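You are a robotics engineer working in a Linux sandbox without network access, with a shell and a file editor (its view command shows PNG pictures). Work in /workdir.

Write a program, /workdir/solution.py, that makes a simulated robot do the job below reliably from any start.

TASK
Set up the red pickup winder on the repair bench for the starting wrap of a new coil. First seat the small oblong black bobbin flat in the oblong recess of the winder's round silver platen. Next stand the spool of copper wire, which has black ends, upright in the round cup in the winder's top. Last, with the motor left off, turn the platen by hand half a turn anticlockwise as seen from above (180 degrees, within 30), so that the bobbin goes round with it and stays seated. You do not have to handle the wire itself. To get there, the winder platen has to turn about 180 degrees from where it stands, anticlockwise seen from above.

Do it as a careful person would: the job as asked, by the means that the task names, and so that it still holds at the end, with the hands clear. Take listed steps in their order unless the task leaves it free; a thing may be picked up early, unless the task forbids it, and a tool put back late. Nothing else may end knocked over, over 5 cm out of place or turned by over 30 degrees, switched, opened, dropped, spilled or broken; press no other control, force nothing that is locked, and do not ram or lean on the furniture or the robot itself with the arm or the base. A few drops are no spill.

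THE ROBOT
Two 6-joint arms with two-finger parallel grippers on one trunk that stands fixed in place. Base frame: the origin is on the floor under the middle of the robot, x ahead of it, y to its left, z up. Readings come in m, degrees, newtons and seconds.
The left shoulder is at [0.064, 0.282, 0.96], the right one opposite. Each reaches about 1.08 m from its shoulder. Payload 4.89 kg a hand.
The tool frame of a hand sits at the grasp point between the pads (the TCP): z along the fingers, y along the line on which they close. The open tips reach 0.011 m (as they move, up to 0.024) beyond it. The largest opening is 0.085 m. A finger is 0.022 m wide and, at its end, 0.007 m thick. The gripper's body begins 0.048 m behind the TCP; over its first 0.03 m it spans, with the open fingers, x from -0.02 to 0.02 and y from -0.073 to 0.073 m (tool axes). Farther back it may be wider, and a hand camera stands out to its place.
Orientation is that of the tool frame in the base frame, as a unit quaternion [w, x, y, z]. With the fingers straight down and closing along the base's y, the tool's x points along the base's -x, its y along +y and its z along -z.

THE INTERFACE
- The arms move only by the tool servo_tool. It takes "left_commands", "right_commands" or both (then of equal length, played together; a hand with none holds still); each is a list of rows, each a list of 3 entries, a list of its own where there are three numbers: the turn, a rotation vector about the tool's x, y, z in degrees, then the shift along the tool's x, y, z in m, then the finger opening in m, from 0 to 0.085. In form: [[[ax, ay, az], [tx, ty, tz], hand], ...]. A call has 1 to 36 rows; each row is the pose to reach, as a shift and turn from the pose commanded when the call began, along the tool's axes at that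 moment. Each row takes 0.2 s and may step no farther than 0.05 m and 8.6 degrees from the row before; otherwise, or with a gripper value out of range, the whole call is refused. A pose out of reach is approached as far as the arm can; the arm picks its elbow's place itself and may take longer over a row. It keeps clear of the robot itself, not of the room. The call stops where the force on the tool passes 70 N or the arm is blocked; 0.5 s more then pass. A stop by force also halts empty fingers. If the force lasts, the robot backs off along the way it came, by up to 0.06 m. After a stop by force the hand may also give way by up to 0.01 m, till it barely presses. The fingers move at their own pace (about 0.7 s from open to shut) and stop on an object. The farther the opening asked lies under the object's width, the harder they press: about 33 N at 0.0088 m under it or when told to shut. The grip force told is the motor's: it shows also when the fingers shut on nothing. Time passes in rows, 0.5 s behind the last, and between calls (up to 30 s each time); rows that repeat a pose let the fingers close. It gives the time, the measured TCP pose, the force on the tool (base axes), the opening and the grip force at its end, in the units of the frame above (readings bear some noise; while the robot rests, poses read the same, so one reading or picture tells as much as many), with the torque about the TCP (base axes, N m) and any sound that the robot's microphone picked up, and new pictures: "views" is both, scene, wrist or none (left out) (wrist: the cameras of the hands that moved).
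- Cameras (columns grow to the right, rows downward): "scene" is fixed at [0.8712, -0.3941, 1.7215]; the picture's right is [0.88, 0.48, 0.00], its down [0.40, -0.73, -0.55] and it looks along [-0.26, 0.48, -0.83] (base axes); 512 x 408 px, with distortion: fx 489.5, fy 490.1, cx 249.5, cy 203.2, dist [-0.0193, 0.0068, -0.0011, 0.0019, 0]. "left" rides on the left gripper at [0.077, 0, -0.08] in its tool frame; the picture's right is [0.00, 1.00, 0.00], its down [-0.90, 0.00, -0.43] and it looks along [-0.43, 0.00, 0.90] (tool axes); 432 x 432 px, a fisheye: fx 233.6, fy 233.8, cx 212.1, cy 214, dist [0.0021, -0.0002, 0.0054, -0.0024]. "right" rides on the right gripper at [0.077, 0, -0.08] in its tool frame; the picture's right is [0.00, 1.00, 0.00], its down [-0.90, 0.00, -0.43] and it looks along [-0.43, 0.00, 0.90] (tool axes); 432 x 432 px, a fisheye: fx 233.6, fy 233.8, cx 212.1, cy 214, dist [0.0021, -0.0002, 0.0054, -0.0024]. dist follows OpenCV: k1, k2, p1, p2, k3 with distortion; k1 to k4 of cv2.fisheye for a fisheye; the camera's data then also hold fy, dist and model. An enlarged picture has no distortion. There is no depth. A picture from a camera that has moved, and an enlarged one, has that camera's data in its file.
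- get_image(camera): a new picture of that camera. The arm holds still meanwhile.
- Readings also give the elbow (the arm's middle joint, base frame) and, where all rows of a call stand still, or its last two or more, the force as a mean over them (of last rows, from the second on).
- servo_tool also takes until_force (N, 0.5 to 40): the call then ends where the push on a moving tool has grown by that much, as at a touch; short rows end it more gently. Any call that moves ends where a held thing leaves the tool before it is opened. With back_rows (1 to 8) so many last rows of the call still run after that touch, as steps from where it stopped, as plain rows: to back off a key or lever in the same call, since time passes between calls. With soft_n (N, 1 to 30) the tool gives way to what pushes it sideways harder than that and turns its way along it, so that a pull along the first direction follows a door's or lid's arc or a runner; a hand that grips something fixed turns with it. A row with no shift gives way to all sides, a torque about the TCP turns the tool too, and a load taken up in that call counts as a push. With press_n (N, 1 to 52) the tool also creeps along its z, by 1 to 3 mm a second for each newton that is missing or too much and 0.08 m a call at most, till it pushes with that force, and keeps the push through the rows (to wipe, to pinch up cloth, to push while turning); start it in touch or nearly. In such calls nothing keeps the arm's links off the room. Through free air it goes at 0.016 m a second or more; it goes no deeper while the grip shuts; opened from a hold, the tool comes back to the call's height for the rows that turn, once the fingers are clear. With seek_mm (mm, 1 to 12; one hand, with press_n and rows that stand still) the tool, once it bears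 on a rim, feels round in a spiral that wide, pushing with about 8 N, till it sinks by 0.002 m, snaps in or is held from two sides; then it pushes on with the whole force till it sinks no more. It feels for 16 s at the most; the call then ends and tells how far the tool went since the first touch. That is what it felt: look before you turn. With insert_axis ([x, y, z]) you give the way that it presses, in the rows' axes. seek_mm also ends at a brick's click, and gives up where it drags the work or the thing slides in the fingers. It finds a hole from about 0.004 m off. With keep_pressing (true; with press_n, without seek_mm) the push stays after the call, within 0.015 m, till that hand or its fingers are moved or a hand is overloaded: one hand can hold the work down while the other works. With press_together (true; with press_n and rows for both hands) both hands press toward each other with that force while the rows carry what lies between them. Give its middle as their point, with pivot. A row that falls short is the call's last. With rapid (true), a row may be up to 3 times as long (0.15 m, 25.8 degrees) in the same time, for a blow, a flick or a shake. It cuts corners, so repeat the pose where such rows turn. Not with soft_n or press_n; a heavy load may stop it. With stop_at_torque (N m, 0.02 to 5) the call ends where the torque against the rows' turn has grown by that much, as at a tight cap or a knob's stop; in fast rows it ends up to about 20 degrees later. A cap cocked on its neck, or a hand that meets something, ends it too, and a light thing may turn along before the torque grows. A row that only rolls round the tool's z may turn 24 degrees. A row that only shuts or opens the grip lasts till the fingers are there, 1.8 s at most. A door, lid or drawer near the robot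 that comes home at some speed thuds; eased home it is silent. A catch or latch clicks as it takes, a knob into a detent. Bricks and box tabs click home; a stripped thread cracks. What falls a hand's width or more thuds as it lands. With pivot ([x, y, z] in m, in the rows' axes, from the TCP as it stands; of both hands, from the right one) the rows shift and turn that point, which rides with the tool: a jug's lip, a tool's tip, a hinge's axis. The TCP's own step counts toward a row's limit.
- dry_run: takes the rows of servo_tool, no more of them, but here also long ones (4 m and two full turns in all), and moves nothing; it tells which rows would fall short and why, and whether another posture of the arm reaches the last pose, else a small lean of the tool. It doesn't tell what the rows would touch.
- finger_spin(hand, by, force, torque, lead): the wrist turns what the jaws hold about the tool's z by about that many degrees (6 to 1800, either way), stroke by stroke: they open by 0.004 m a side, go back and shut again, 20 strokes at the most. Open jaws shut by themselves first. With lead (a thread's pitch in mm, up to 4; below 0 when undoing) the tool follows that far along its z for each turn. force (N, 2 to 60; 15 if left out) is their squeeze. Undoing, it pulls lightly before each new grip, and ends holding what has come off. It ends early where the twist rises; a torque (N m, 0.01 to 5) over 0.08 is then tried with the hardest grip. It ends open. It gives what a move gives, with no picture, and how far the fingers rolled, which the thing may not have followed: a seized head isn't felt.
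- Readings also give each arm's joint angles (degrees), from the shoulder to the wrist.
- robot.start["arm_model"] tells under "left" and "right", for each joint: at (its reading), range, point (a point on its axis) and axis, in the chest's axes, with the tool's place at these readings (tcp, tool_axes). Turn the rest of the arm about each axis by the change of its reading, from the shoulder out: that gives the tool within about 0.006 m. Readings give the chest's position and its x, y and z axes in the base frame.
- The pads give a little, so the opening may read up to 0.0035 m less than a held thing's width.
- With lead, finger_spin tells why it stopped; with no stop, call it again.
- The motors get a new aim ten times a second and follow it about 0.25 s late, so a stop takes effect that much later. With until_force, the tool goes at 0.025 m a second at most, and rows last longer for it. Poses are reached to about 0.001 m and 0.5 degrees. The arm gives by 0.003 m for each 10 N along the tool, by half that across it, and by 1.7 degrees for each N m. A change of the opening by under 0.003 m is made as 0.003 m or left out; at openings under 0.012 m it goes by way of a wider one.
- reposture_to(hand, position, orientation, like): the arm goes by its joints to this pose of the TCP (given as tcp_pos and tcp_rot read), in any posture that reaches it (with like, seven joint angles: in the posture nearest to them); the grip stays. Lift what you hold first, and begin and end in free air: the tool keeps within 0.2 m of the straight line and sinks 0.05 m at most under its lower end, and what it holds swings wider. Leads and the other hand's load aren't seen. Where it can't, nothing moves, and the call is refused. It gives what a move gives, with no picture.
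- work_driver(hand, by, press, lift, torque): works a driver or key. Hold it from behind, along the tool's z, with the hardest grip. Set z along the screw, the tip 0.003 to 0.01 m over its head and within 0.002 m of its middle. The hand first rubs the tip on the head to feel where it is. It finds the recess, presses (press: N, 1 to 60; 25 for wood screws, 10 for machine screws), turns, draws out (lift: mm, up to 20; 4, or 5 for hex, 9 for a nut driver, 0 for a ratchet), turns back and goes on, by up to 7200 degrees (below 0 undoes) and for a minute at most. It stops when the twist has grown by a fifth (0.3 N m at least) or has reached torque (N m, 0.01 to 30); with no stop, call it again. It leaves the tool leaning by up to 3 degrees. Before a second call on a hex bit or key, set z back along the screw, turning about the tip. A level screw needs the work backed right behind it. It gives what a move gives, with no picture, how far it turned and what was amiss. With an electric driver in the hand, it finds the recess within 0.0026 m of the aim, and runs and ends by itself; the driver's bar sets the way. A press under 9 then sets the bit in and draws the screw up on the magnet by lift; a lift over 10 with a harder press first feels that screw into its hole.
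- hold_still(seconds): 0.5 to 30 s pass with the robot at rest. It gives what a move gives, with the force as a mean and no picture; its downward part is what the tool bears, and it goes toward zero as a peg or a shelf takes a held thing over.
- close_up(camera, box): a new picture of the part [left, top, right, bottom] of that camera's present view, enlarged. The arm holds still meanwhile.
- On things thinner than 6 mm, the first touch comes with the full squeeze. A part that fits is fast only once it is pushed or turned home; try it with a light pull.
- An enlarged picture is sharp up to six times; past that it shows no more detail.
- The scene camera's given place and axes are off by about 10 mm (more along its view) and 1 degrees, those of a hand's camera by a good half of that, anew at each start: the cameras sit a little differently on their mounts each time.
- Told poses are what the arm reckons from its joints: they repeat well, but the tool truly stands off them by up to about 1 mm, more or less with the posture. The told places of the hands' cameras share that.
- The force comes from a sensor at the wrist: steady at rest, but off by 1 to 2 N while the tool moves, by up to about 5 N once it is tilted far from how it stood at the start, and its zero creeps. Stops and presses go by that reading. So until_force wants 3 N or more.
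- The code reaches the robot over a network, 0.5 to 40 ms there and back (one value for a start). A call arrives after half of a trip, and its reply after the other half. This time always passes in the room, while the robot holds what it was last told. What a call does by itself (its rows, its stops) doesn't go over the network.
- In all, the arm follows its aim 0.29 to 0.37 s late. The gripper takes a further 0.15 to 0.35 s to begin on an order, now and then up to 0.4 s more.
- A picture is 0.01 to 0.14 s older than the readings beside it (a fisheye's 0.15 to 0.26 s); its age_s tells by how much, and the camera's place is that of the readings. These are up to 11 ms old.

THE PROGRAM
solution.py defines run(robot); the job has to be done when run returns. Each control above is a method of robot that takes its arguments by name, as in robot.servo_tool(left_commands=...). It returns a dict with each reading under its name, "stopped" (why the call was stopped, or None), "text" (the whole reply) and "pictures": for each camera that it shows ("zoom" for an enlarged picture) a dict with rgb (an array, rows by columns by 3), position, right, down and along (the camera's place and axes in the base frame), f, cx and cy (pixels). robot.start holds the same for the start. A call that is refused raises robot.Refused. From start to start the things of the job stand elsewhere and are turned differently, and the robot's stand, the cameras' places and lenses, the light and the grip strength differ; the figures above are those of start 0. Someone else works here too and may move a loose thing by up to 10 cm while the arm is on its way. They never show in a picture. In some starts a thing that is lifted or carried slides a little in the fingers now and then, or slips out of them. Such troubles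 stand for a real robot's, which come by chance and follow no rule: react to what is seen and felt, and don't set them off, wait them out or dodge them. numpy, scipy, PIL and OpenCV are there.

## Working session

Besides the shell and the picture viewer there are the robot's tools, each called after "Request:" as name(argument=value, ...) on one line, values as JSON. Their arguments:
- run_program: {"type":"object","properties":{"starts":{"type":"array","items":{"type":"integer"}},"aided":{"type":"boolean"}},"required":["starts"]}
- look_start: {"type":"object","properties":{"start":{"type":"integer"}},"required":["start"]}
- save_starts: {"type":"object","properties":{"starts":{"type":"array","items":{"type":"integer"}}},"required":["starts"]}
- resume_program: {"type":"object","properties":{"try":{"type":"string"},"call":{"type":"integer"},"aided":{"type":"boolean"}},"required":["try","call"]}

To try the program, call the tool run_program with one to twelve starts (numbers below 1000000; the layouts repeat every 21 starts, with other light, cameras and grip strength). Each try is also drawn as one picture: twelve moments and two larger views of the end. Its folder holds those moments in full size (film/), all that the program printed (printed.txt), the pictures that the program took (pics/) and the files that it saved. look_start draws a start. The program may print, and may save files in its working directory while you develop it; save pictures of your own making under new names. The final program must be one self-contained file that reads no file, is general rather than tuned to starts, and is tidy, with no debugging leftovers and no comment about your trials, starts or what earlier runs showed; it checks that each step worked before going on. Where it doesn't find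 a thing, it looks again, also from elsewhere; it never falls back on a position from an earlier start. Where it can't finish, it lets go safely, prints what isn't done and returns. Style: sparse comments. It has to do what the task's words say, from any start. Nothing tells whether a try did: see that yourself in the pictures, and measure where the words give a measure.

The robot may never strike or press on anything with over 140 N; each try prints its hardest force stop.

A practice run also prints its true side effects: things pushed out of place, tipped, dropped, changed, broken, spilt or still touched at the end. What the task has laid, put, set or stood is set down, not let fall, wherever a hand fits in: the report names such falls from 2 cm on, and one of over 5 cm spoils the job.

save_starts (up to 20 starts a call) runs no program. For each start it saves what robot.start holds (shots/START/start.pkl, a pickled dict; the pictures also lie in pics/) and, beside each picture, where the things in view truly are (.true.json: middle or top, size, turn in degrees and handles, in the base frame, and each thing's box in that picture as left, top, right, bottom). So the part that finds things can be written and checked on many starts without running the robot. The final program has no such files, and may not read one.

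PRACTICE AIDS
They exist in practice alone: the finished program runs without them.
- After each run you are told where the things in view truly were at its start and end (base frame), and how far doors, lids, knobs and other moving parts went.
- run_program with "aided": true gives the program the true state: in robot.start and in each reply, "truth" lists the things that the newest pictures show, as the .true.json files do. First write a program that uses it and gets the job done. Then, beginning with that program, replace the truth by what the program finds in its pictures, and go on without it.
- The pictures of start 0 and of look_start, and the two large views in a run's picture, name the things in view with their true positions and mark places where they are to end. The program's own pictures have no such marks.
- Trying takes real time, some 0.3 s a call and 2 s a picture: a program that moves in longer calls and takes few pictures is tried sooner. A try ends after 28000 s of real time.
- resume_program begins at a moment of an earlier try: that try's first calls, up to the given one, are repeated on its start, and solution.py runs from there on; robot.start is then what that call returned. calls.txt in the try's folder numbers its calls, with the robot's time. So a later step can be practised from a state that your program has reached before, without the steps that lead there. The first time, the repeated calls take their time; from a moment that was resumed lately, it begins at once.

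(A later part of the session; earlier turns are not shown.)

```bash
cd /workdir; cat src/a_head.py src/b_arm.py
```

```text
"""Seat the bobbin in the winder's platen, stand the spool in its cup, turn the platen half a turn.

A pose is (x, y, z, yaw, lean): the camera side of the hand faces yaw, and a positive lean points
the fingers that way too. The left arm does the work and looks with its own camera.
"""
import itertools

import cv2
import numpy as np
from scipy.ndimage import gaussian_filter1d
from scipy.optimize import least_squares
from scipy.sparse.csgraph import dijkstra
from scipy.spatial.distance import cdist
from scipy.spatial.transform import Rotation

UP = np.array([0.0, 0.0, 1.0])
OPEN, MARGIN = 0.085, 0.015
SLIPPED = "left the tool"
POSE_SCALE = np.array([1, 1, 1, 0.001, 0.002])
PAD_CORNER = np.array([-0.011, 0.0, 0.024])
CAMERA = np.array([0.077, 0.0, -0.08])
CAMERA_SIGHT = np.array([-0.43, 0.0, 0.903])

BENCH_TOP, WINDER_TOP, PLATEN_TOP, CUP_FLOOR = 0.82, 0.88, 0.893, 0.865
PLATEN_RADIUS, CUP_OFFSET = 0.0555, (0.025, -0.15)

# Boxes (x0, x1, y0, y1, z0, z1) about the platen's axis, in the winder's axes.
FURNITURE = np.array([
    [-0.65, 0.18, -0.27, 1.20, 0.00, 0.820],      # bench
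    [-0.125, 0.075, -0.20, 0.085, 0.80, 0.880],   # winder
    [-0.045, 0.045, -0.045, 0.045, 0.80, 0.903],  # platen
    [-0.105, -0.065, -0.115, -0.02, 0.80, 0.897],  # knob and button
    [0.035, 0.40, -0.25, 1.20, 1.175, 2.000],     # shelf
    [0.035, 0.40, -0.25, -0.225, 1.13, 2.000],    # shelf side
    [0.20, 0.60, -2.00, 2.00, 0.00, 3.000],       # wall
    [-0.39, -0.28, -0.90, -0.42, 0.00, 1.090],    # microphone stand
])
CLUTTER = np.array([
    [-0.37, -0.30, -0.12, 0.36, 0.80, 0.834],     # patch leads
    [-0.105, -0.07, -0.185, -0.155, 0.80, 0.893],  # run switch
    [0.00, 0.01, -0.095, -0.085, 0.80, 0.911],    # wire guide
    [-0.255, -0.155, -0.04, 0.16, 0.80, 0.906],   # tray of valves
    [-0.30, -0.16, 0.17, 0.36, 0.80, 0.900],      # small testers
    [-0.10, 0.08, 0.10, 0.35, 0.80, 0.905],       # valve tester
    [-0.45, 0.18, 0.36, 1.20, 0.80, 0.980],       # tall instruments
])
# The same in the base frame: beam, mast, left shoulder and the parked right arm.
BODY = np.array([
    [-0.30, 0.19, -0.70, 0.70, 0.00, 0.85],
    [-0.30, 0.09, -0.08, 0.08, 0.00, 2.00],
    [-0.10, 0.16, 0.20, 0.52, 0.00, 1.04],
    [-0.30, 0.16, -0.60, -0.20, 0.00, 1.50],
    [0.00, 0.42, -0.60, -0.34, 1.20, 1.70],
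])


class Trouble(Exception):
    pass


def unit(v):
    return v / np.linalg.norm(v, axis=-1, keepdims=True)


def wrap(degrees, period=360.0):
    return (degrees + period / 2) % period - period / 2


def angle_about(axis, a, b):
    return np.degrees(np.arctan2((np.cross(a, b) * axis).sum(-1), (a * b).sum(-1)))


def spin(yaw):
    return Rotation.from_euler("z", yaw, degrees=True).as_matrix()


def attitude(yaw, lean):
    angles = np.stack(np.broadcast_arrays(yaw, -lean, 180.0), -1)
    return Rotation.from_euler("ZYX", angles, degrees=True).as_matrix()


def pose_at(point, yaw, lean, tool_point=(0.0, 0.0, 0.0)):
    return np.r_[point - attitude(yaw, lean) @ tool_point, yaw, lean]


def raised(pose, height):
    return pose + [0, 0, height, 0, 0]


def between(a, b, step):
    n = int(max(np.linalg.norm((b - a)[:3]) / step, np.linalg.norm((b - a)[3:]) / 6)) + 1
    return np.linspace(a, b, n + 1)[1:]


def hand_spheres(opening):
    """Rows (x, y, z, radius) in the tool frame."""
    side, tip = opening / 2, 0.024 - 0.013 * (opening / OPEN) ** 2.4
    half = [(0.005, side + 0.004, tip - 0.006, 0.007), (-0.005, side + 0.004, tip - 0.006, 0.007),
            (0, side + 0.008, tip - 0.020, 0.013), (0, side + 0.012, tip - 0.036, 0.015),
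            (0, 0.5 * side + 0.032, -0.045, 0.022), (0, 0.2 * side + 0.040, -0.070, 0.024), (0, 0.018, -0.074, 0.032)]
    middle = [(-0.033, 0, -0.095, 0.028), (0.077, 0, -0.085, 0.03)]
    wrist = [(0, 0, z, 0.045) for z in (-0.12, -0.165, -0.21, -0.255)]
    return np.array(half + [(x, -y, z, r) for x, y, z, r in half] + middle + wrist)


class Planner:
    """Reach and clearance of the left arm."""

    def __init__(self, start):
        model = start["arm_model"]["left"]
        joints = [0, 1, 3, 4, 5, 6]
        point = np.array(model["point"])[joints]
        across, link = np.array(model["axis"])[[1, 5]]
        flat = lambda v: np.linalg.norm(v - across * (v @ across))
        self.limits = np.array(model["range"])[joints] + [4, -4]
        self.limits[2] = 11, 152
        self.base = point[0] + start["chest position"]
        self.upper, self.fore = flat(point[2] - point[1]), flat(point[3] - point[2])
        self.link = (point[5] - point[4]) @ link
        self.hand = (model["tcp"] - point[4]) @ np.array(model["tool_axes"][2])
        self.offset = (point[4] - point[0]) @ across
        self.winder = None
        self.loose = []

    def posture(self, poses):
        """Joint angles, tool axes and spheres along the links; NaN where a pose is out of reach."""
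        R = attitude(poses[:, 3], poses[:, 4])
        x, z = R[:, :, 0], R[:, :, 2]
        wrist = poses[:, :3] - self.hand * z - self.base
        with np.errstate(invalid="ignore"):
            heading = np.arctan2(wrist[:, 1], wrist[:, 0]) - np.arcsin(self.offset / np.hypot(*wrist.T[:2]))
            ahead = np.stack([np.cos(heading), np.sin(heading), 0 * heading], 1)
            across = np.cross(UP, ahead)
            link = unit(np.cross(z, across))
            knuckle = wrist - self.link * link
            out, high = (knuckle * ahead).sum(1), knuckle[:, 2]
            bend = np.arccos((out ** 2 + high ** 2 - self.upper ** 2 - self.fore ** 2) / (2 * self.upper * self.fore))
        lift = np.arctan2(out, high) - np.arctan2(self.fore * np.sin(bend), self.upper + self.fore * np.cos(bend))
        pitch = np.degrees(lift + bend) + 90 - angle_about(across, UP, link)
        joints = np.stack([-np.degrees(heading), np.degrees(lift), np.degrees(bend), 100 + wrap(pitch - 100),
                           angle_about(link, -across, z), angle_about(-z, -link, x)], 1)
        elbow = self.upper * (np.sin(lift)[:, None] * ahead + np.cos(lift)[:, None] * UP)
        end = knuckle - self.offset * across
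        links = [elbow * s + self.offset * across for s in (0.3, 0.5, 0.7, 0.9)]
        links += [elbow + (end - elbow) * s for s in np.linspace(0, 1, 7)]
        links += [(end + knuckle) / 2, knuckle, knuckle - 0.02 * link, (knuckle + wrist) / 2]
        return joints, R, np.stack(links, 1) + self.base

    def clearance(self, poses, opening, load=None, fingers=True, leads=True):
        """The least gap to anything at each pose, a joint's stop included; -1 where it is out of reach."""
        joints, R, links = self.posture(poses)
        spheres = hand_spheres(opening)
        if not fingers:
            spheres = spheres[spheres[:, 2] < -0.04]
        own = len(spheres)
        if load is not None:
            spheres = np.vstack([spheres, load])
        hand = poses[:, None, :3] + np.einsum("nij,kj->nki", R, spheres[:, :3])
        centres = np.concatenate([links[:, 4:], hand], 1)
        radii = np.r_[np.full(links.shape[1] - 4, 0.05), spheres[:, 3]]

        def gap(points, sizes, boxes):
            outside = np.maximum(boxes[:, ::2] - points[:, :, None], points[:, :, None] - boxes[:, 1::2])
            return (np.linalg.norm(np.maximum(outside, 0), axis=3).min(2) - sizes).min(1)

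        gaps = [gap(centres, radii, BODY)]
        pairs = np.linalg.norm(hand[:, :own - 2, None] - links[:, None, :10], axis=3)
        gaps.append((pairs.min(2) - spheres[:own - 2, 3] - 0.05).min(1))
        if self.winder is not None:
            local = (centres - self.winder[0] * [1, 1, 0]) @ spin(self.winder[1])
            gaps.append(gap(local, radii, np.vstack([FURNITURE, CLUTTER if leads else CLUTTER[1:]])))
        for thing in self.loose:
            gaps.append((np.linalg.norm(centres[:, :, None] - thing[:, :3], axis=3) - thing[:, 3]
                         - radii[:, None]).min((1, 2)))
        gaps.append(0.005 * np.minimum(joints - self.limits[:, 0], self.limits[:, 1] - joints).min(1))
        return np.nan_to_num(np.min(gaps, 0), nan=-1.0)

    def unwound(self, pose):
        """The pose with its yaw counted from the heading at which the wrist's roll has its stops."""
        wrist = pose[:3] - self.hand * attitude(*pose[3:])[:, 2] - self.base
        stop = np.degrees(np.arctan2(wrist[1], wrist[0]) - np.arcsin(max(self.offset / np.hypot(*wrist[:2]), -1)))
        return np.r_[pose[:3], stop + (pose[3] - stop) % 360, pose[4]]

    def over(self, points, boxes, rim=0.0):
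        local = ((points[..., :3] - self.winder[0]) @ spin(self.winder[1]))[..., None, :2]
        return ((local > boxes[:, 0:4:2] - rim) & (local < boxes[:, 1:4:2] + rim)).all(-1).any(-1)

    def risk(self, points):
        """A careful carry stays low, and away from the clutter and the bench's edge."""
        return (1 + 15 * np.maximum(points[..., 2] - BENCH_TOP, 0) + 6 * self.over(points, CLUTTER, 0.035)
                + 12 * ~self.over(points, FURNITURE[:1], -0.08))

    def road_map(self, ends, room, opening, load):
        """Free poses around the two ends, the ends first; with a load, most lie as low as they may."""
        draw = np.random.default_rng(room).uniform
        spread = room * np.array([0.06, 0.06, 0, 12, 8 if load is None else 0])
        nodes = draw(ends.min(0) - [0.1, 0.15, 0, 0, 0] - spread, ends.max(0) + [0.05, 0.1, 0.12 + 0.04 * room, 0, 0] + spread,
                     (500 + 300 * room, 5))
        if load is not None:
            for height in np.arange(0.14, -0.01, -0.02):
                lower = np.c_[nodes[100:, :2], np.full(len(nodes) - 100, ends[:, 2].min() + height), nodes[100:, 3:]]
                nodes[100:] = np.where(self.clearance(lower, opening, load)[:, None] > MARGIN + 0.002, lower, nodes[100:])
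        exits = [raised(ends, height) - [back, 0, 0, 0, 0] for height in (0.02, 0.04, 0.06, 0.1) for back in (0, 0.05, 0.12)]
        nodes = np.vstack(exits + [nodes])
        return np.vstack([ends, nodes[self.clearance(nodes, opening, load) > MARGIN][:350]])

    def route(self, start, goal, opening, load=None):
        """Corner poses of a short free way, or None. Edges are checked only once a shortest way uses them."""
        ends = np.array([self.unwound(start), self.unwound(goal)])
        need = np.minimum(self.clearance(ends, opening, load) - 0.002, MARGIN)
        for room in range(4 if need.min() > -0.05 else 0):
            nodes = self.road_map(ends, room, opening, load)
            lengths = cdist(nodes * POSE_SCALE, nodes * POSE_SCALE) + 1e-9
            cost, free = lengths + 0.02, set()
            if load is not None:
                cost *= np.mean([self.risk(t * nodes[:, None] + (1 - t) * nodes) for t in np.linspace(0.04, 0.96, 12)], 0)
            for _ in range(120):
                before = dijkstra(cost, indices=1, return_predecessors=True)[1]
                if before[0] < 0:
                    break
                way = [0]
                while way[-1] != 1:
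                    way.append(before[way[-1]])
                for a, b in set(zip(way, way[1:])) - free:
                    poses = np.vstack([nodes[a], between(nodes[a], nodes[b], 0.012)])
                    lack = np.minimum((cdist(poses[:, :3], ends[:, :3]) * 0.15 + need).min(1), MARGIN)
                    lack -= self.clearance(poses, opening, load)
                    lack[1:][np.abs(np.diff(self.posture(poses)[0], axis=0)).max(1) > 25] = 1
                    if lack.max() < 0:
                        free.add((a, b))
                        continue
                    away = np.linalg.norm((nodes - poses[lack.argmax()]) * POSE_SCALE, axis=1)
                    foot = (away[:, None] ** 2 - away ** 2 + lengths ** 2) / (2 * lengths)
                    passing = away[:, None] ** 2 - foot ** 2 + (foot - np.clip(foot, 0, lengths)) ** 2
                    cost[passing < min(0.005 + lack.max(), 0.04) ** 2] *= 1.3
                    cost[a, b] = cost[b, a] = 0
                if free.issuperset(zip(way, way[1:])):
                    return nodes[way]
        return None


class Arm:
    def __init__(self, robot, side):
        self.robot, self.side, self.grip = robot, side, OPEN
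        self.read(robot.start)

    def read(self, reply):
        w, x, y, z = reply[f"{self.side}_tcp_rot"]
        self.axes = R = Rotation.from_quat([x, y, z, w]).as_matrix()
        yaw = np.degrees(np.arctan2(R[0, 1], -R[1, 1]))
        self.pose = np.r_[reply[f"{self.side}_tcp_pos"], yaw, np.degrees(np.arctan2(R[2, 0], -R[2, 2]))]
        self.opening = reply[f"{self.side}_opening"]
        self.force = np.array(reply[f"{self.side}_force"])

    def play(self, poses, **options):
        """Runs through the poses, one a row; returns why the arm stopped short, or None."""
        origin, axes = self.pose[:3], self.axes
        for first in range(0, len(poses), 36):
            part = np.array(poses[first:first + 36])
            R = attitude(part[:, 3], part[:, 4])
            turns = Rotation.from_matrix(axes.T @ R).as_rotvec(degrees=True)
            rows = [[turn.tolist(), shift.tolist(), self.grip] for turn, shift in zip(turns, (part[:, :3] - origin) @ axes)]
            reply = self.robot.servo_tool(**{f"{self.side}_commands": rows}, **options)
            self.read(reply)
            if reply["stopped"]:
                return reply["stopped"]
            origin, axes = part[-1, :3], R[-1]
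        return "the arm fell short" if np.linalg.norm(self.pose[:3] - origin) > 0.005 else None

    def move(self, *corners, step=0.035, **options):
        poses = [self.pose]
        for corner in corners:
            line = between(poses[-1], np.r_[corner[:3], poses[-1][3] + wrap(corner[3] - poses[-1][3]), corner[4]], step)
            poses += list(line) + [line[-1]]
        return self.play(poses[1:] + poses[-1:] * 2, **options)

    def follow(self, way, step):
        way = way + [0, 0, 0, 360 * round((self.pose[3] - way[0, 3]) / 360), 0]
        lines = [between(a, b, step) for a, b in zip(way, way[1:])]
        return self.play([pose for line in lines for pose in (*line, line[-1])] + [way[-1]] * 2)

        self.grip = opening
        self.read(self.robot.servo_tool(**{f"{self.side}_commands": [[[0, 0, 0], [0, 0, 0], opening]]}))
```

```bash
cd /workdir; cat src/c_see.py
```

```text
def ring(radius, z, n=40):
    angles = np.arange(n) * 2 * np.pi / n
    return np.stack([radius * np.cos(angles), radius * np.sin(angles), np.full(n, z)], 1)


def oblong(length, width, z, end=0.0):
    """A plate with one round and one blunt end; end is 1 where the round one points along x, -1 where against."""
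    around = ring(1.0, 0, 20) @ spin(9).T
    side = np.sign(around)
    radius = width * (0.36 + 0.14 * end * side[:, :1])
    return side * ([length / 2, width / 2, 0] - radius) + radius * around + z * UP


def ramp(values, low, high):
    return np.clip((values - low) / (high - low), 0, 1)


def paleness(rgb):
    """High on wood, red paint and copper; low on black things, even where they glare."""
    return rgb[..., 0] - 0.75 * rgb[..., 2]


def redness(rgb):
    return 250 * (rgb[..., 0] - rgb[..., 1]) / (rgb.sum(-1) + 30)


def brightness(rgb):
    return rgb.mean(-1)


class View:
    """A picture from the hand's camera; mount is the shared estimate of how that camera really sits."""

    def __init__(self, picture, arm, mount):
        self.picture, self.mount = picture, mount
        self.rgb = picture["rgb"].astype(np.float32)
        self.told = np.array(picture["position"]), np.stack([picture[k] for k in ("right", "down", "along")], 1)
        self.tcp, self.tool = arm.pose[:3], arm.axes
        self.fingers = hand_spheres(arm.opening)[:14]

    def camera(self):
        origin, axes = self.told
        return origin + axes @ self.mount[:3], axes @ Rotation.from_rotvec(self.mount[3:]).as_matrix()

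    def project(self, points):
        origin, axes = self.camera()
        local = (points - origin) @ axes
        p = self.picture
        off = np.hypot(local[..., 0], local[..., 1]) + 1e-12
        angle = np.arctan2(off, local[..., 2])
        scale = angle * np.polyval([*p["dist"][::-1], 1], np.minimum(angle, 1.2) ** 2) / off
        return local[..., :2] * scale[..., None] * [p["f"], p["fy"]] + [p["cx"], p["cy"]]

    def sample(self, image, pixels):
        return cv2.remap(image, pixels.astype(np.float32), None, cv2.INTER_LINEAR, borderMode=cv2.BORDER_REPLICATE)

    def shows(self, points, margin=0.0):
        pixels, size = self.project(points), np.array(self.rgb.shape[1::-1])
        seen = ((pixels > 2) & (pixels < size - 3)).all(-1) & (np.linalg.norm(pixels - size / 2, axis=-1) < 0.56 * size[0])
        origin = self.camera()[0]
        rays = unit(points - origin)
        for sphere in self.fingers:
            centre = self.tcp + self.tool @ sphere[:3] - origin
            along = rays @ centre
            seen &= (along < 0) | (centre @ centre - along ** 2 > (sphere[3] + margin) ** 2)
        return seen

    def plan(self, centre, half, cell, margin=0.004):
        """The picture laid onto the level plane through centre: colours, what of it is seen, and the points."""
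        steps = np.arange(-int(half / cell), int(half / cell) + 1) * cell
        points = centre + np.stack(np.meshgrid(steps, steps, [0.0]), -1)[:, :, 0]
        return self.sample(self.rgb, self.project(points)), self.shows(points, margin), points


def calibrate(views, centre):
    """The camera's shift and turn on its mount, from features that several views share."""
    sift, found = cv2.SIFT_create(contrastThreshold=0.02), []
    for view in views:
        rgb, seen, points = view.plan(centre, 0.22, 0.0007, margin=0.012)
        grey = cv2.createCLAHE(2.0, (4, 4)).apply(brightness(rgb).astype(np.uint8))
        keys, codes = sift.detectAndCompute(grey, seen.astype(np.uint8))
        places = points[0, 0] + np.array([(*key.pt, 0) for key in keys]).reshape(-1, 3) * 0.0007
        origin, axes = view.camera()
        found.append((places, codes, unit(places - origin) @ axes))
    pairs = [(i, j, *found[i][2][a.queryIdx], *found[j][2][a.trainIdx])
             for i, j in itertools.combinations(range(len(views)), 2) if min(len(found[i][0]), len(found[j][0])) > 2
             for a, b in cv2.BFMatcher().knnMatch(found[i][1], found[j][1], k=2)
             if a.distance < 0.75 * b.distance
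             and np.linalg.norm(found[i][0][a.queryIdx] - found[j][0][a.trainIdx]) < 0.05]
    pairs = np.array(pairs).reshape(-1, 8)
    i, j = pairs[:, :2].T.astype(int)
    told_origins, told_axes = (np.array(part) for part in zip(*(view.told for view in views)))

    def errors(mount):
        origins = told_origins + told_axes @ mount[:3]
        axes = told_axes @ Rotation.from_rotvec(mount[3:]).as_matrix()
        a, b = np.einsum("nij,nj->ni", axes[i], pairs[:, 2:5]), np.einsum("nij,nj->ni", axes[j], pairs[:, 5:])
        base = origins[j] - origins[i]
        spread = np.sqrt((np.cross(base, a) ** 2 + np.cross(base, b) ** 2).sum(1))
        return np.r_[233 * (base * np.cross(a, b)).sum(1) / spread, mount * [50, 50, 50, 30, 30, 30]]

    mount = np.zeros(6)
    for scale in (3, 1, 0.4):
        mount = least_squares(errors, mount, loss="cauchy", f_scale=scale, x_scale=0.01).x
    return mount, int((np.abs(errors(mount)[:-6]) < 1).sum())


def outline_edges(view, image, corners, reach, least):
    """Points along the projected outline of corners, each with the nearest edge where the image rises outwards."""
    pixels = view.project(corners)
    hull = cv2.convexHull(pixels.astype(np.float32), returnPoints=False)[:, 0]
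    sides = pixels[np.roll(hull, -1)] - pixels[hull]
    ends = np.r_[0, np.cumsum(np.linalg.norm(sides, axis=1))]
    at = (np.arange(96) + 0.5) * ends[-1] / 96
    side = np.searchsorted(ends, at) - 1
    share = (at - ends[side]) / (ends[side + 1] - ends[side])
    weights = np.zeros((96, len(corners)))
    weights[np.arange(96), hull[side]], weights[np.arange(96), np.roll(hull, -1)[side]] = 1 - share, share
    points = weights @ corners
    start, normals = view.project(points), unit(sides[side] @ [[0, -1], [1, 0]])
    scale = view.picture["f"] / np.linalg.norm(corners.mean(0) - view.camera()[0])
    span = int(max(reach * scale, 2) * 2)
    offsets = np.arange(-span - 4, span + 5) / 2
    profiles = view.sample(image, start[:, None] + offsets[:, None] * normals[:, None])
    rise = profiles[:, 6:] - profiles[:, :-6]
    offsets = offsets[3:-3]
    best = 1 + (rise * np.exp(-(offsets / span) ** 2))[:, 1:-1].argmax(1)
    before, peak, after = (rise[np.arange(96), best + k] for k in (-1, 0, 1))
    shift = offsets[best] + np.clip((before - after) / np.minimum(before - 2 * peak + after, -1e-6), -1, 1) / 4
    seen = view.shows(points, 0.002)
    keep = seen & (peak > least)
    return weights[keep], (start + shift[:, None] * normals)[keep], normals[keep], scale, seen.sum()


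def fit_outline(view, feature, place, guess, slack, reaches, least):
    """Fits the parameters of place(), which gives a solid's corners, to its outline in the view.

    slack is how far each may plausibly lie from its guess. Also returns the share of the outline that fits.
    """
    image = cv2.GaussianBlur(feature(view.rgb), (0, 0), 0.8)
    guess, slack = np.array(guess, float), np.array(slack, float)
    x = guess
    for reach in reaches:
        weights, targets, normals, scale, visible = outline_edges(view, image, place(x), reach, least)

        def errors(x):
            gaps = ((view.project(weights @ place(x)) - targets) * normals).sum(1) / max(scale * 0.0005, 0.6)
            return np.r_[gaps, (x - guess) / slack]

        x = least_squares(errors, x, loss="cauchy", f_scale=max(reach / 0.003, 0.7), x_scale=slack, max_nfev=25).x
    return x, (np.abs(errors(x)[:-len(x)]) < 1.5).sum() / max(visible, 48)


def best_matches(image, seen, allowed, outline, cell, yaws):
    """A few (cell, yaw, score) where the image is high within the outline and low on a band round it."""
    half = int(np.abs(outline).max() / cell * 1.2) + 6
    scores = []
    for yaw in yaws:
        shape = np.zeros((2 * half + 1, 2 * half + 1), np.uint8)
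        cv2.fillConvexPoly(shape, np.int32(((outline @ spin(yaw).T)[:, :2] / cell + half) * 16), 1, shift=4)
        away = cv2.distanceTransform(1 - shape, cv2.DIST_L2, 3) * cell
        means = []
        for values, part in ((image, cv2.erode(shape, None) > 0), (1 - image, (away > 0.003) & (away < 0.012))):
            kernel = np.float32(part / part.sum())
            total, cover = (cv2.filter2D(np.float32(a), -1, kernel) for a in (values * seen, seen))
            means.append(total / np.maximum(cover, 0.7))
        scores.append(means[0] * means[1])
    score, which = np.max(scores, 0), np.argmax(scores, 0)
    peaks = np.argwhere((score == cv2.dilate(score, np.ones((11, 11)))) & allowed & (score > 0.2))
    peaks = sorted(map(tuple, peaks), key=lambda cell: -score[cell])[:3]
    return [(cell, yaws[which[cell]], score[cell]) for cell in peaks]


def line_direction(image, seen, points, yaws):
    """The yaw along which the edges in a plan picture line up best."""
    down, right = np.gradient(cv2.GaussianBlur(image, (0, 0), 1.0))
    cell = points[0, 1, 0] - points[0, 0, 0]
    where = (points[seen] - points[0, 0])[:, :2] / cell
    slope = np.stack([right[seen], down[seen]], 1)
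    slope /= np.sqrt(np.linalg.norm(slope, axis=1, keepdims=True) + 1)

    def sharpness(yaw):
        normal = spin(yaw)[:2, 1]
        across = where @ normal
        sums = np.bincount(np.int32((across - across.min()) * 8 + 0.5), slope @ normal)
        return (gaussian_filter1d(sums, 6, mode="constant") ** 2).sum()

    yaw = max(yaws, key=sharpness)
    return max(yaw + np.arange(-1.5, 1.6, 0.1), key=sharpness)
```

```bash
cd /workdir; cat src/d_find.py
```

```text
class Bobbin:
    """A thing's state is (x, y, z, yaw, pitch, roll, end) of its middle.

    Grasps come in groups of (lean, opening, turns from the thing's yaw), the best first.
    """
    name, half, width, seat_depth = "bobbin", 0.009, 0.016, 0.0095
    face, face_height, yaws, rolls, sure = oblong(0.076, 0.020, 0), 0.0, range(0, 180, 10), (0, 180, 100, -100), 0.6
    slack = [0.02, 0.02, 0.0001, 20, 0.05, 0.05, 0.5]
    spheres = np.array([[x, 0, 0, 0.012] for x in (-0.03, -0.01, 0.01, 0.03)])
    hover, low, gate, slide = 0.075, 0.024, np.array([-0.036, 0, 0.03]), 0.006
    shifts = (0, 0), (0, 0), (0, 1.5), (0, -1.5), (1.5, 0), (-1.5, 0), (1.5, 1.5), (-1.5, -1.5), (1.5, -1.5), (-1.5, 1.5)
    makeshifts = ([(lean, 0.036, (0, 180)) for lean in (55, 40, 20, 0, -15, -30)]
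                  + [(lean, OPEN, (90, -90)) for lean in (20, 0, -20)])

    @staticmethod
    def corners(end):
        return np.vstack([oblong(0.080, 0.022, z, end) for z in (-0.009, -0.007)] + [oblong(0.0675, 0.0165, 0.009, end)])

    @staticmethod
    def grasps(state):
        """Upright, it is taken by its sides; fallen over, by its ends, to be tipped back."""
        if is_upright(state):
            return [(lean, opening, (0, 180)) for opening in (0.052, 0.036) for lean in (55, 50, 60)]
        return [(-35, OPEN, [turn for turn in (90, -90) if abs(wrap(state[5] + turn)) < abs(state[5])])]

    @staticmethod
    def contact(state, turn, lean):
        """A point of the thing, and where on the pads it belongs."""
        if turn % 180:
            return placed(np.array([0, 0, 0.008 if is_upright(state) else -0.008]), state), [0.003, 0, 0.0095]
        return state[:3] - 0.0045 * UP, PAD_CORNER * [np.sign(lean), 1, 1]


class Spool:
    name, half, width, seat_depth = "spool", 0.027, 0.053, 0.015
    face, face_height, yaws, rolls, sure = ring(0.027, 0), 0.027, [0], [0], 0.42
    slack = [0.02, 0.02, 0.005, 0.001, 0.05, 0.05, 0.01]
    spheres = np.c_[np.vstack([ring(0.018, -0.016, 6), ring(0.018, 0.016, 6)]), np.full(12, 0.012)]
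    hover, low, gate, slide = 0.09, 0.042, np.array([0, 0, 0.04]), 0.012
    shifts = (0, 0), (-2.5, 0), (2.5, 0), (0, 0), (-5, 0), (5, 0), (0, 2), (0, -2), (-3, 2), (3, -2), (-3, -2), (3, 2)
    makeshifts = [(lean, OPEN, range(0, 360, 15)) for lean in (40, 30, 20, 10, 0, -15, -30)]

    @staticmethod
    def corners(_):
        return np.vstack([ring(0.0264, 0.027), ring(0.0264, 0.0245)])

    @staticmethod
    def grasps(_):
        return [(lean, OPEN, range(0, 360, 15)) for lean in (50, 55, 45, 60)]

    @staticmethod
    def contact(state, *_):
        return state[:3] + 0.019 * UP, [0, 0, 0]


def resting(point, yaw=0.0, roll=0.0):
    return np.r_[point, yaw, 0, roll, 0]


def is_upright(state):
    return abs(state[5]) < 45


def placed(points, state):
    return points @ Rotation.from_euler("ZYX", state[3:6], degrees=True).as_matrix().T + state[:3]


def spheres_of(thing, state):
    return np.c_[placed(thing.spheres[:, :3], state), thing.spheres[:, 3]]


def best(matches):
    return max(matches, key=lambda match: match[1], default=(None, 0))


def fit_thing(view, thing, guess, slack, reaches=(0.006, 0.003, 0.0015)):
    return fit_outline(view, paleness, lambda x: placed(thing.corners(x[6]), x), guess, slack, reaches, least=6)


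def find_thing(view, thing, middle, half, allowed):
    """(state, merit) of black outlines of the thing's shape, resting on the level plane through middle."""
    rgb, seen, points = view.plan(middle + (thing.half + thing.face_height) * UP, half, 0.003)
    black = ramp(paleness(rgb) / np.percentile(paleness(view.rgb), 85), 0.6, 0.3) * ramp(redness(rgb), 50, 30)
    steep = unit(view.camera()[0] - points)[..., 2] > 0.67
    slack, found = np.r_[0.02, 0.02, 0.0001, thing.slack[3:]], []
    for cell, yaw, score in best_matches(black, seen, allowed(points) & steep, thing.face, 0.003, thing.yaws):
        fits = [fit_thing(view, thing, resting(points[cell] - thing.face_height * UP, yaw, roll), slack) for roll in thing.rolls]
        state, share = max(fits, key=lambda fit: fit[1] + 0.05 * is_upright(fit[0]))
        found.append((state, score * share))
    return found


def find_platen(view):
    """The centre of a grey disc on a red top, or None."""
    rgb, seen, points = view.plan(np.array([0.85, 0.05, PLATEN_TOP]), 0.45, 0.003)
    for cell, _, score in best_matches(ramp(redness(rgb), 70, 35), seen, True, ring(0.055, 0), 0.003, [0]):
        centre, share = fit_disc(view, redness, points[cell], PLATEN_RADIUS, (0.012, 0.006, 0.004))
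        if score > 0.3 and share > 0.6:
            return centre
    return None


def fit_disc(view, feature, guess, radius, reaches=(0.009, 0.004, 0.002, 0.0015)):
    place = lambda x: ring(x[2], guess[2]) + [x[0], x[1], 0]
    x, share = fit_outline(view, feature, place, [*guess[:2], radius], [0.02, 0.02, 0.001], reaches, least=3)
    return np.r_[x[:2], guess[2]], share


def range_error(view, platen):
    """The shift of the camera along its line of sight that gives the platen its true size."""
    place = lambda x: ring(PLATEN_RADIUS, 0) + x
    centre = fit_outline(view, redness, place, platen, [0.02] * 3, (0.004, 0.002, 0.0015), least=3)[0]
    origin, axes = view.camera()
    return (centre - origin) @ axes * np.clip(platen[2] - centre[2], -0.005, 0.005) / (centre - origin)[2]


def winder_yaw(view, platen):
    rgb, seen, points = view.plan(np.r_[platen[:2] - [0.025, 0.055], WINDER_TOP], 0.17, 0.001)
    return line_direction(redness(rgb), seen, points, np.arange(60, 120, 1.5)) - 90


def recess_yaw(view, platen, near):
    rgb, seen, points = view.plan(platen + 0.009 * UP, 0.05, 0.0005)
    seen &= np.linalg.norm(points - platen, axis=2) < 0.045
    return near + wrap(line_direction(brightness(rgb), seen, points, np.arange(0, 180, 1.5)) - near, 180)
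```

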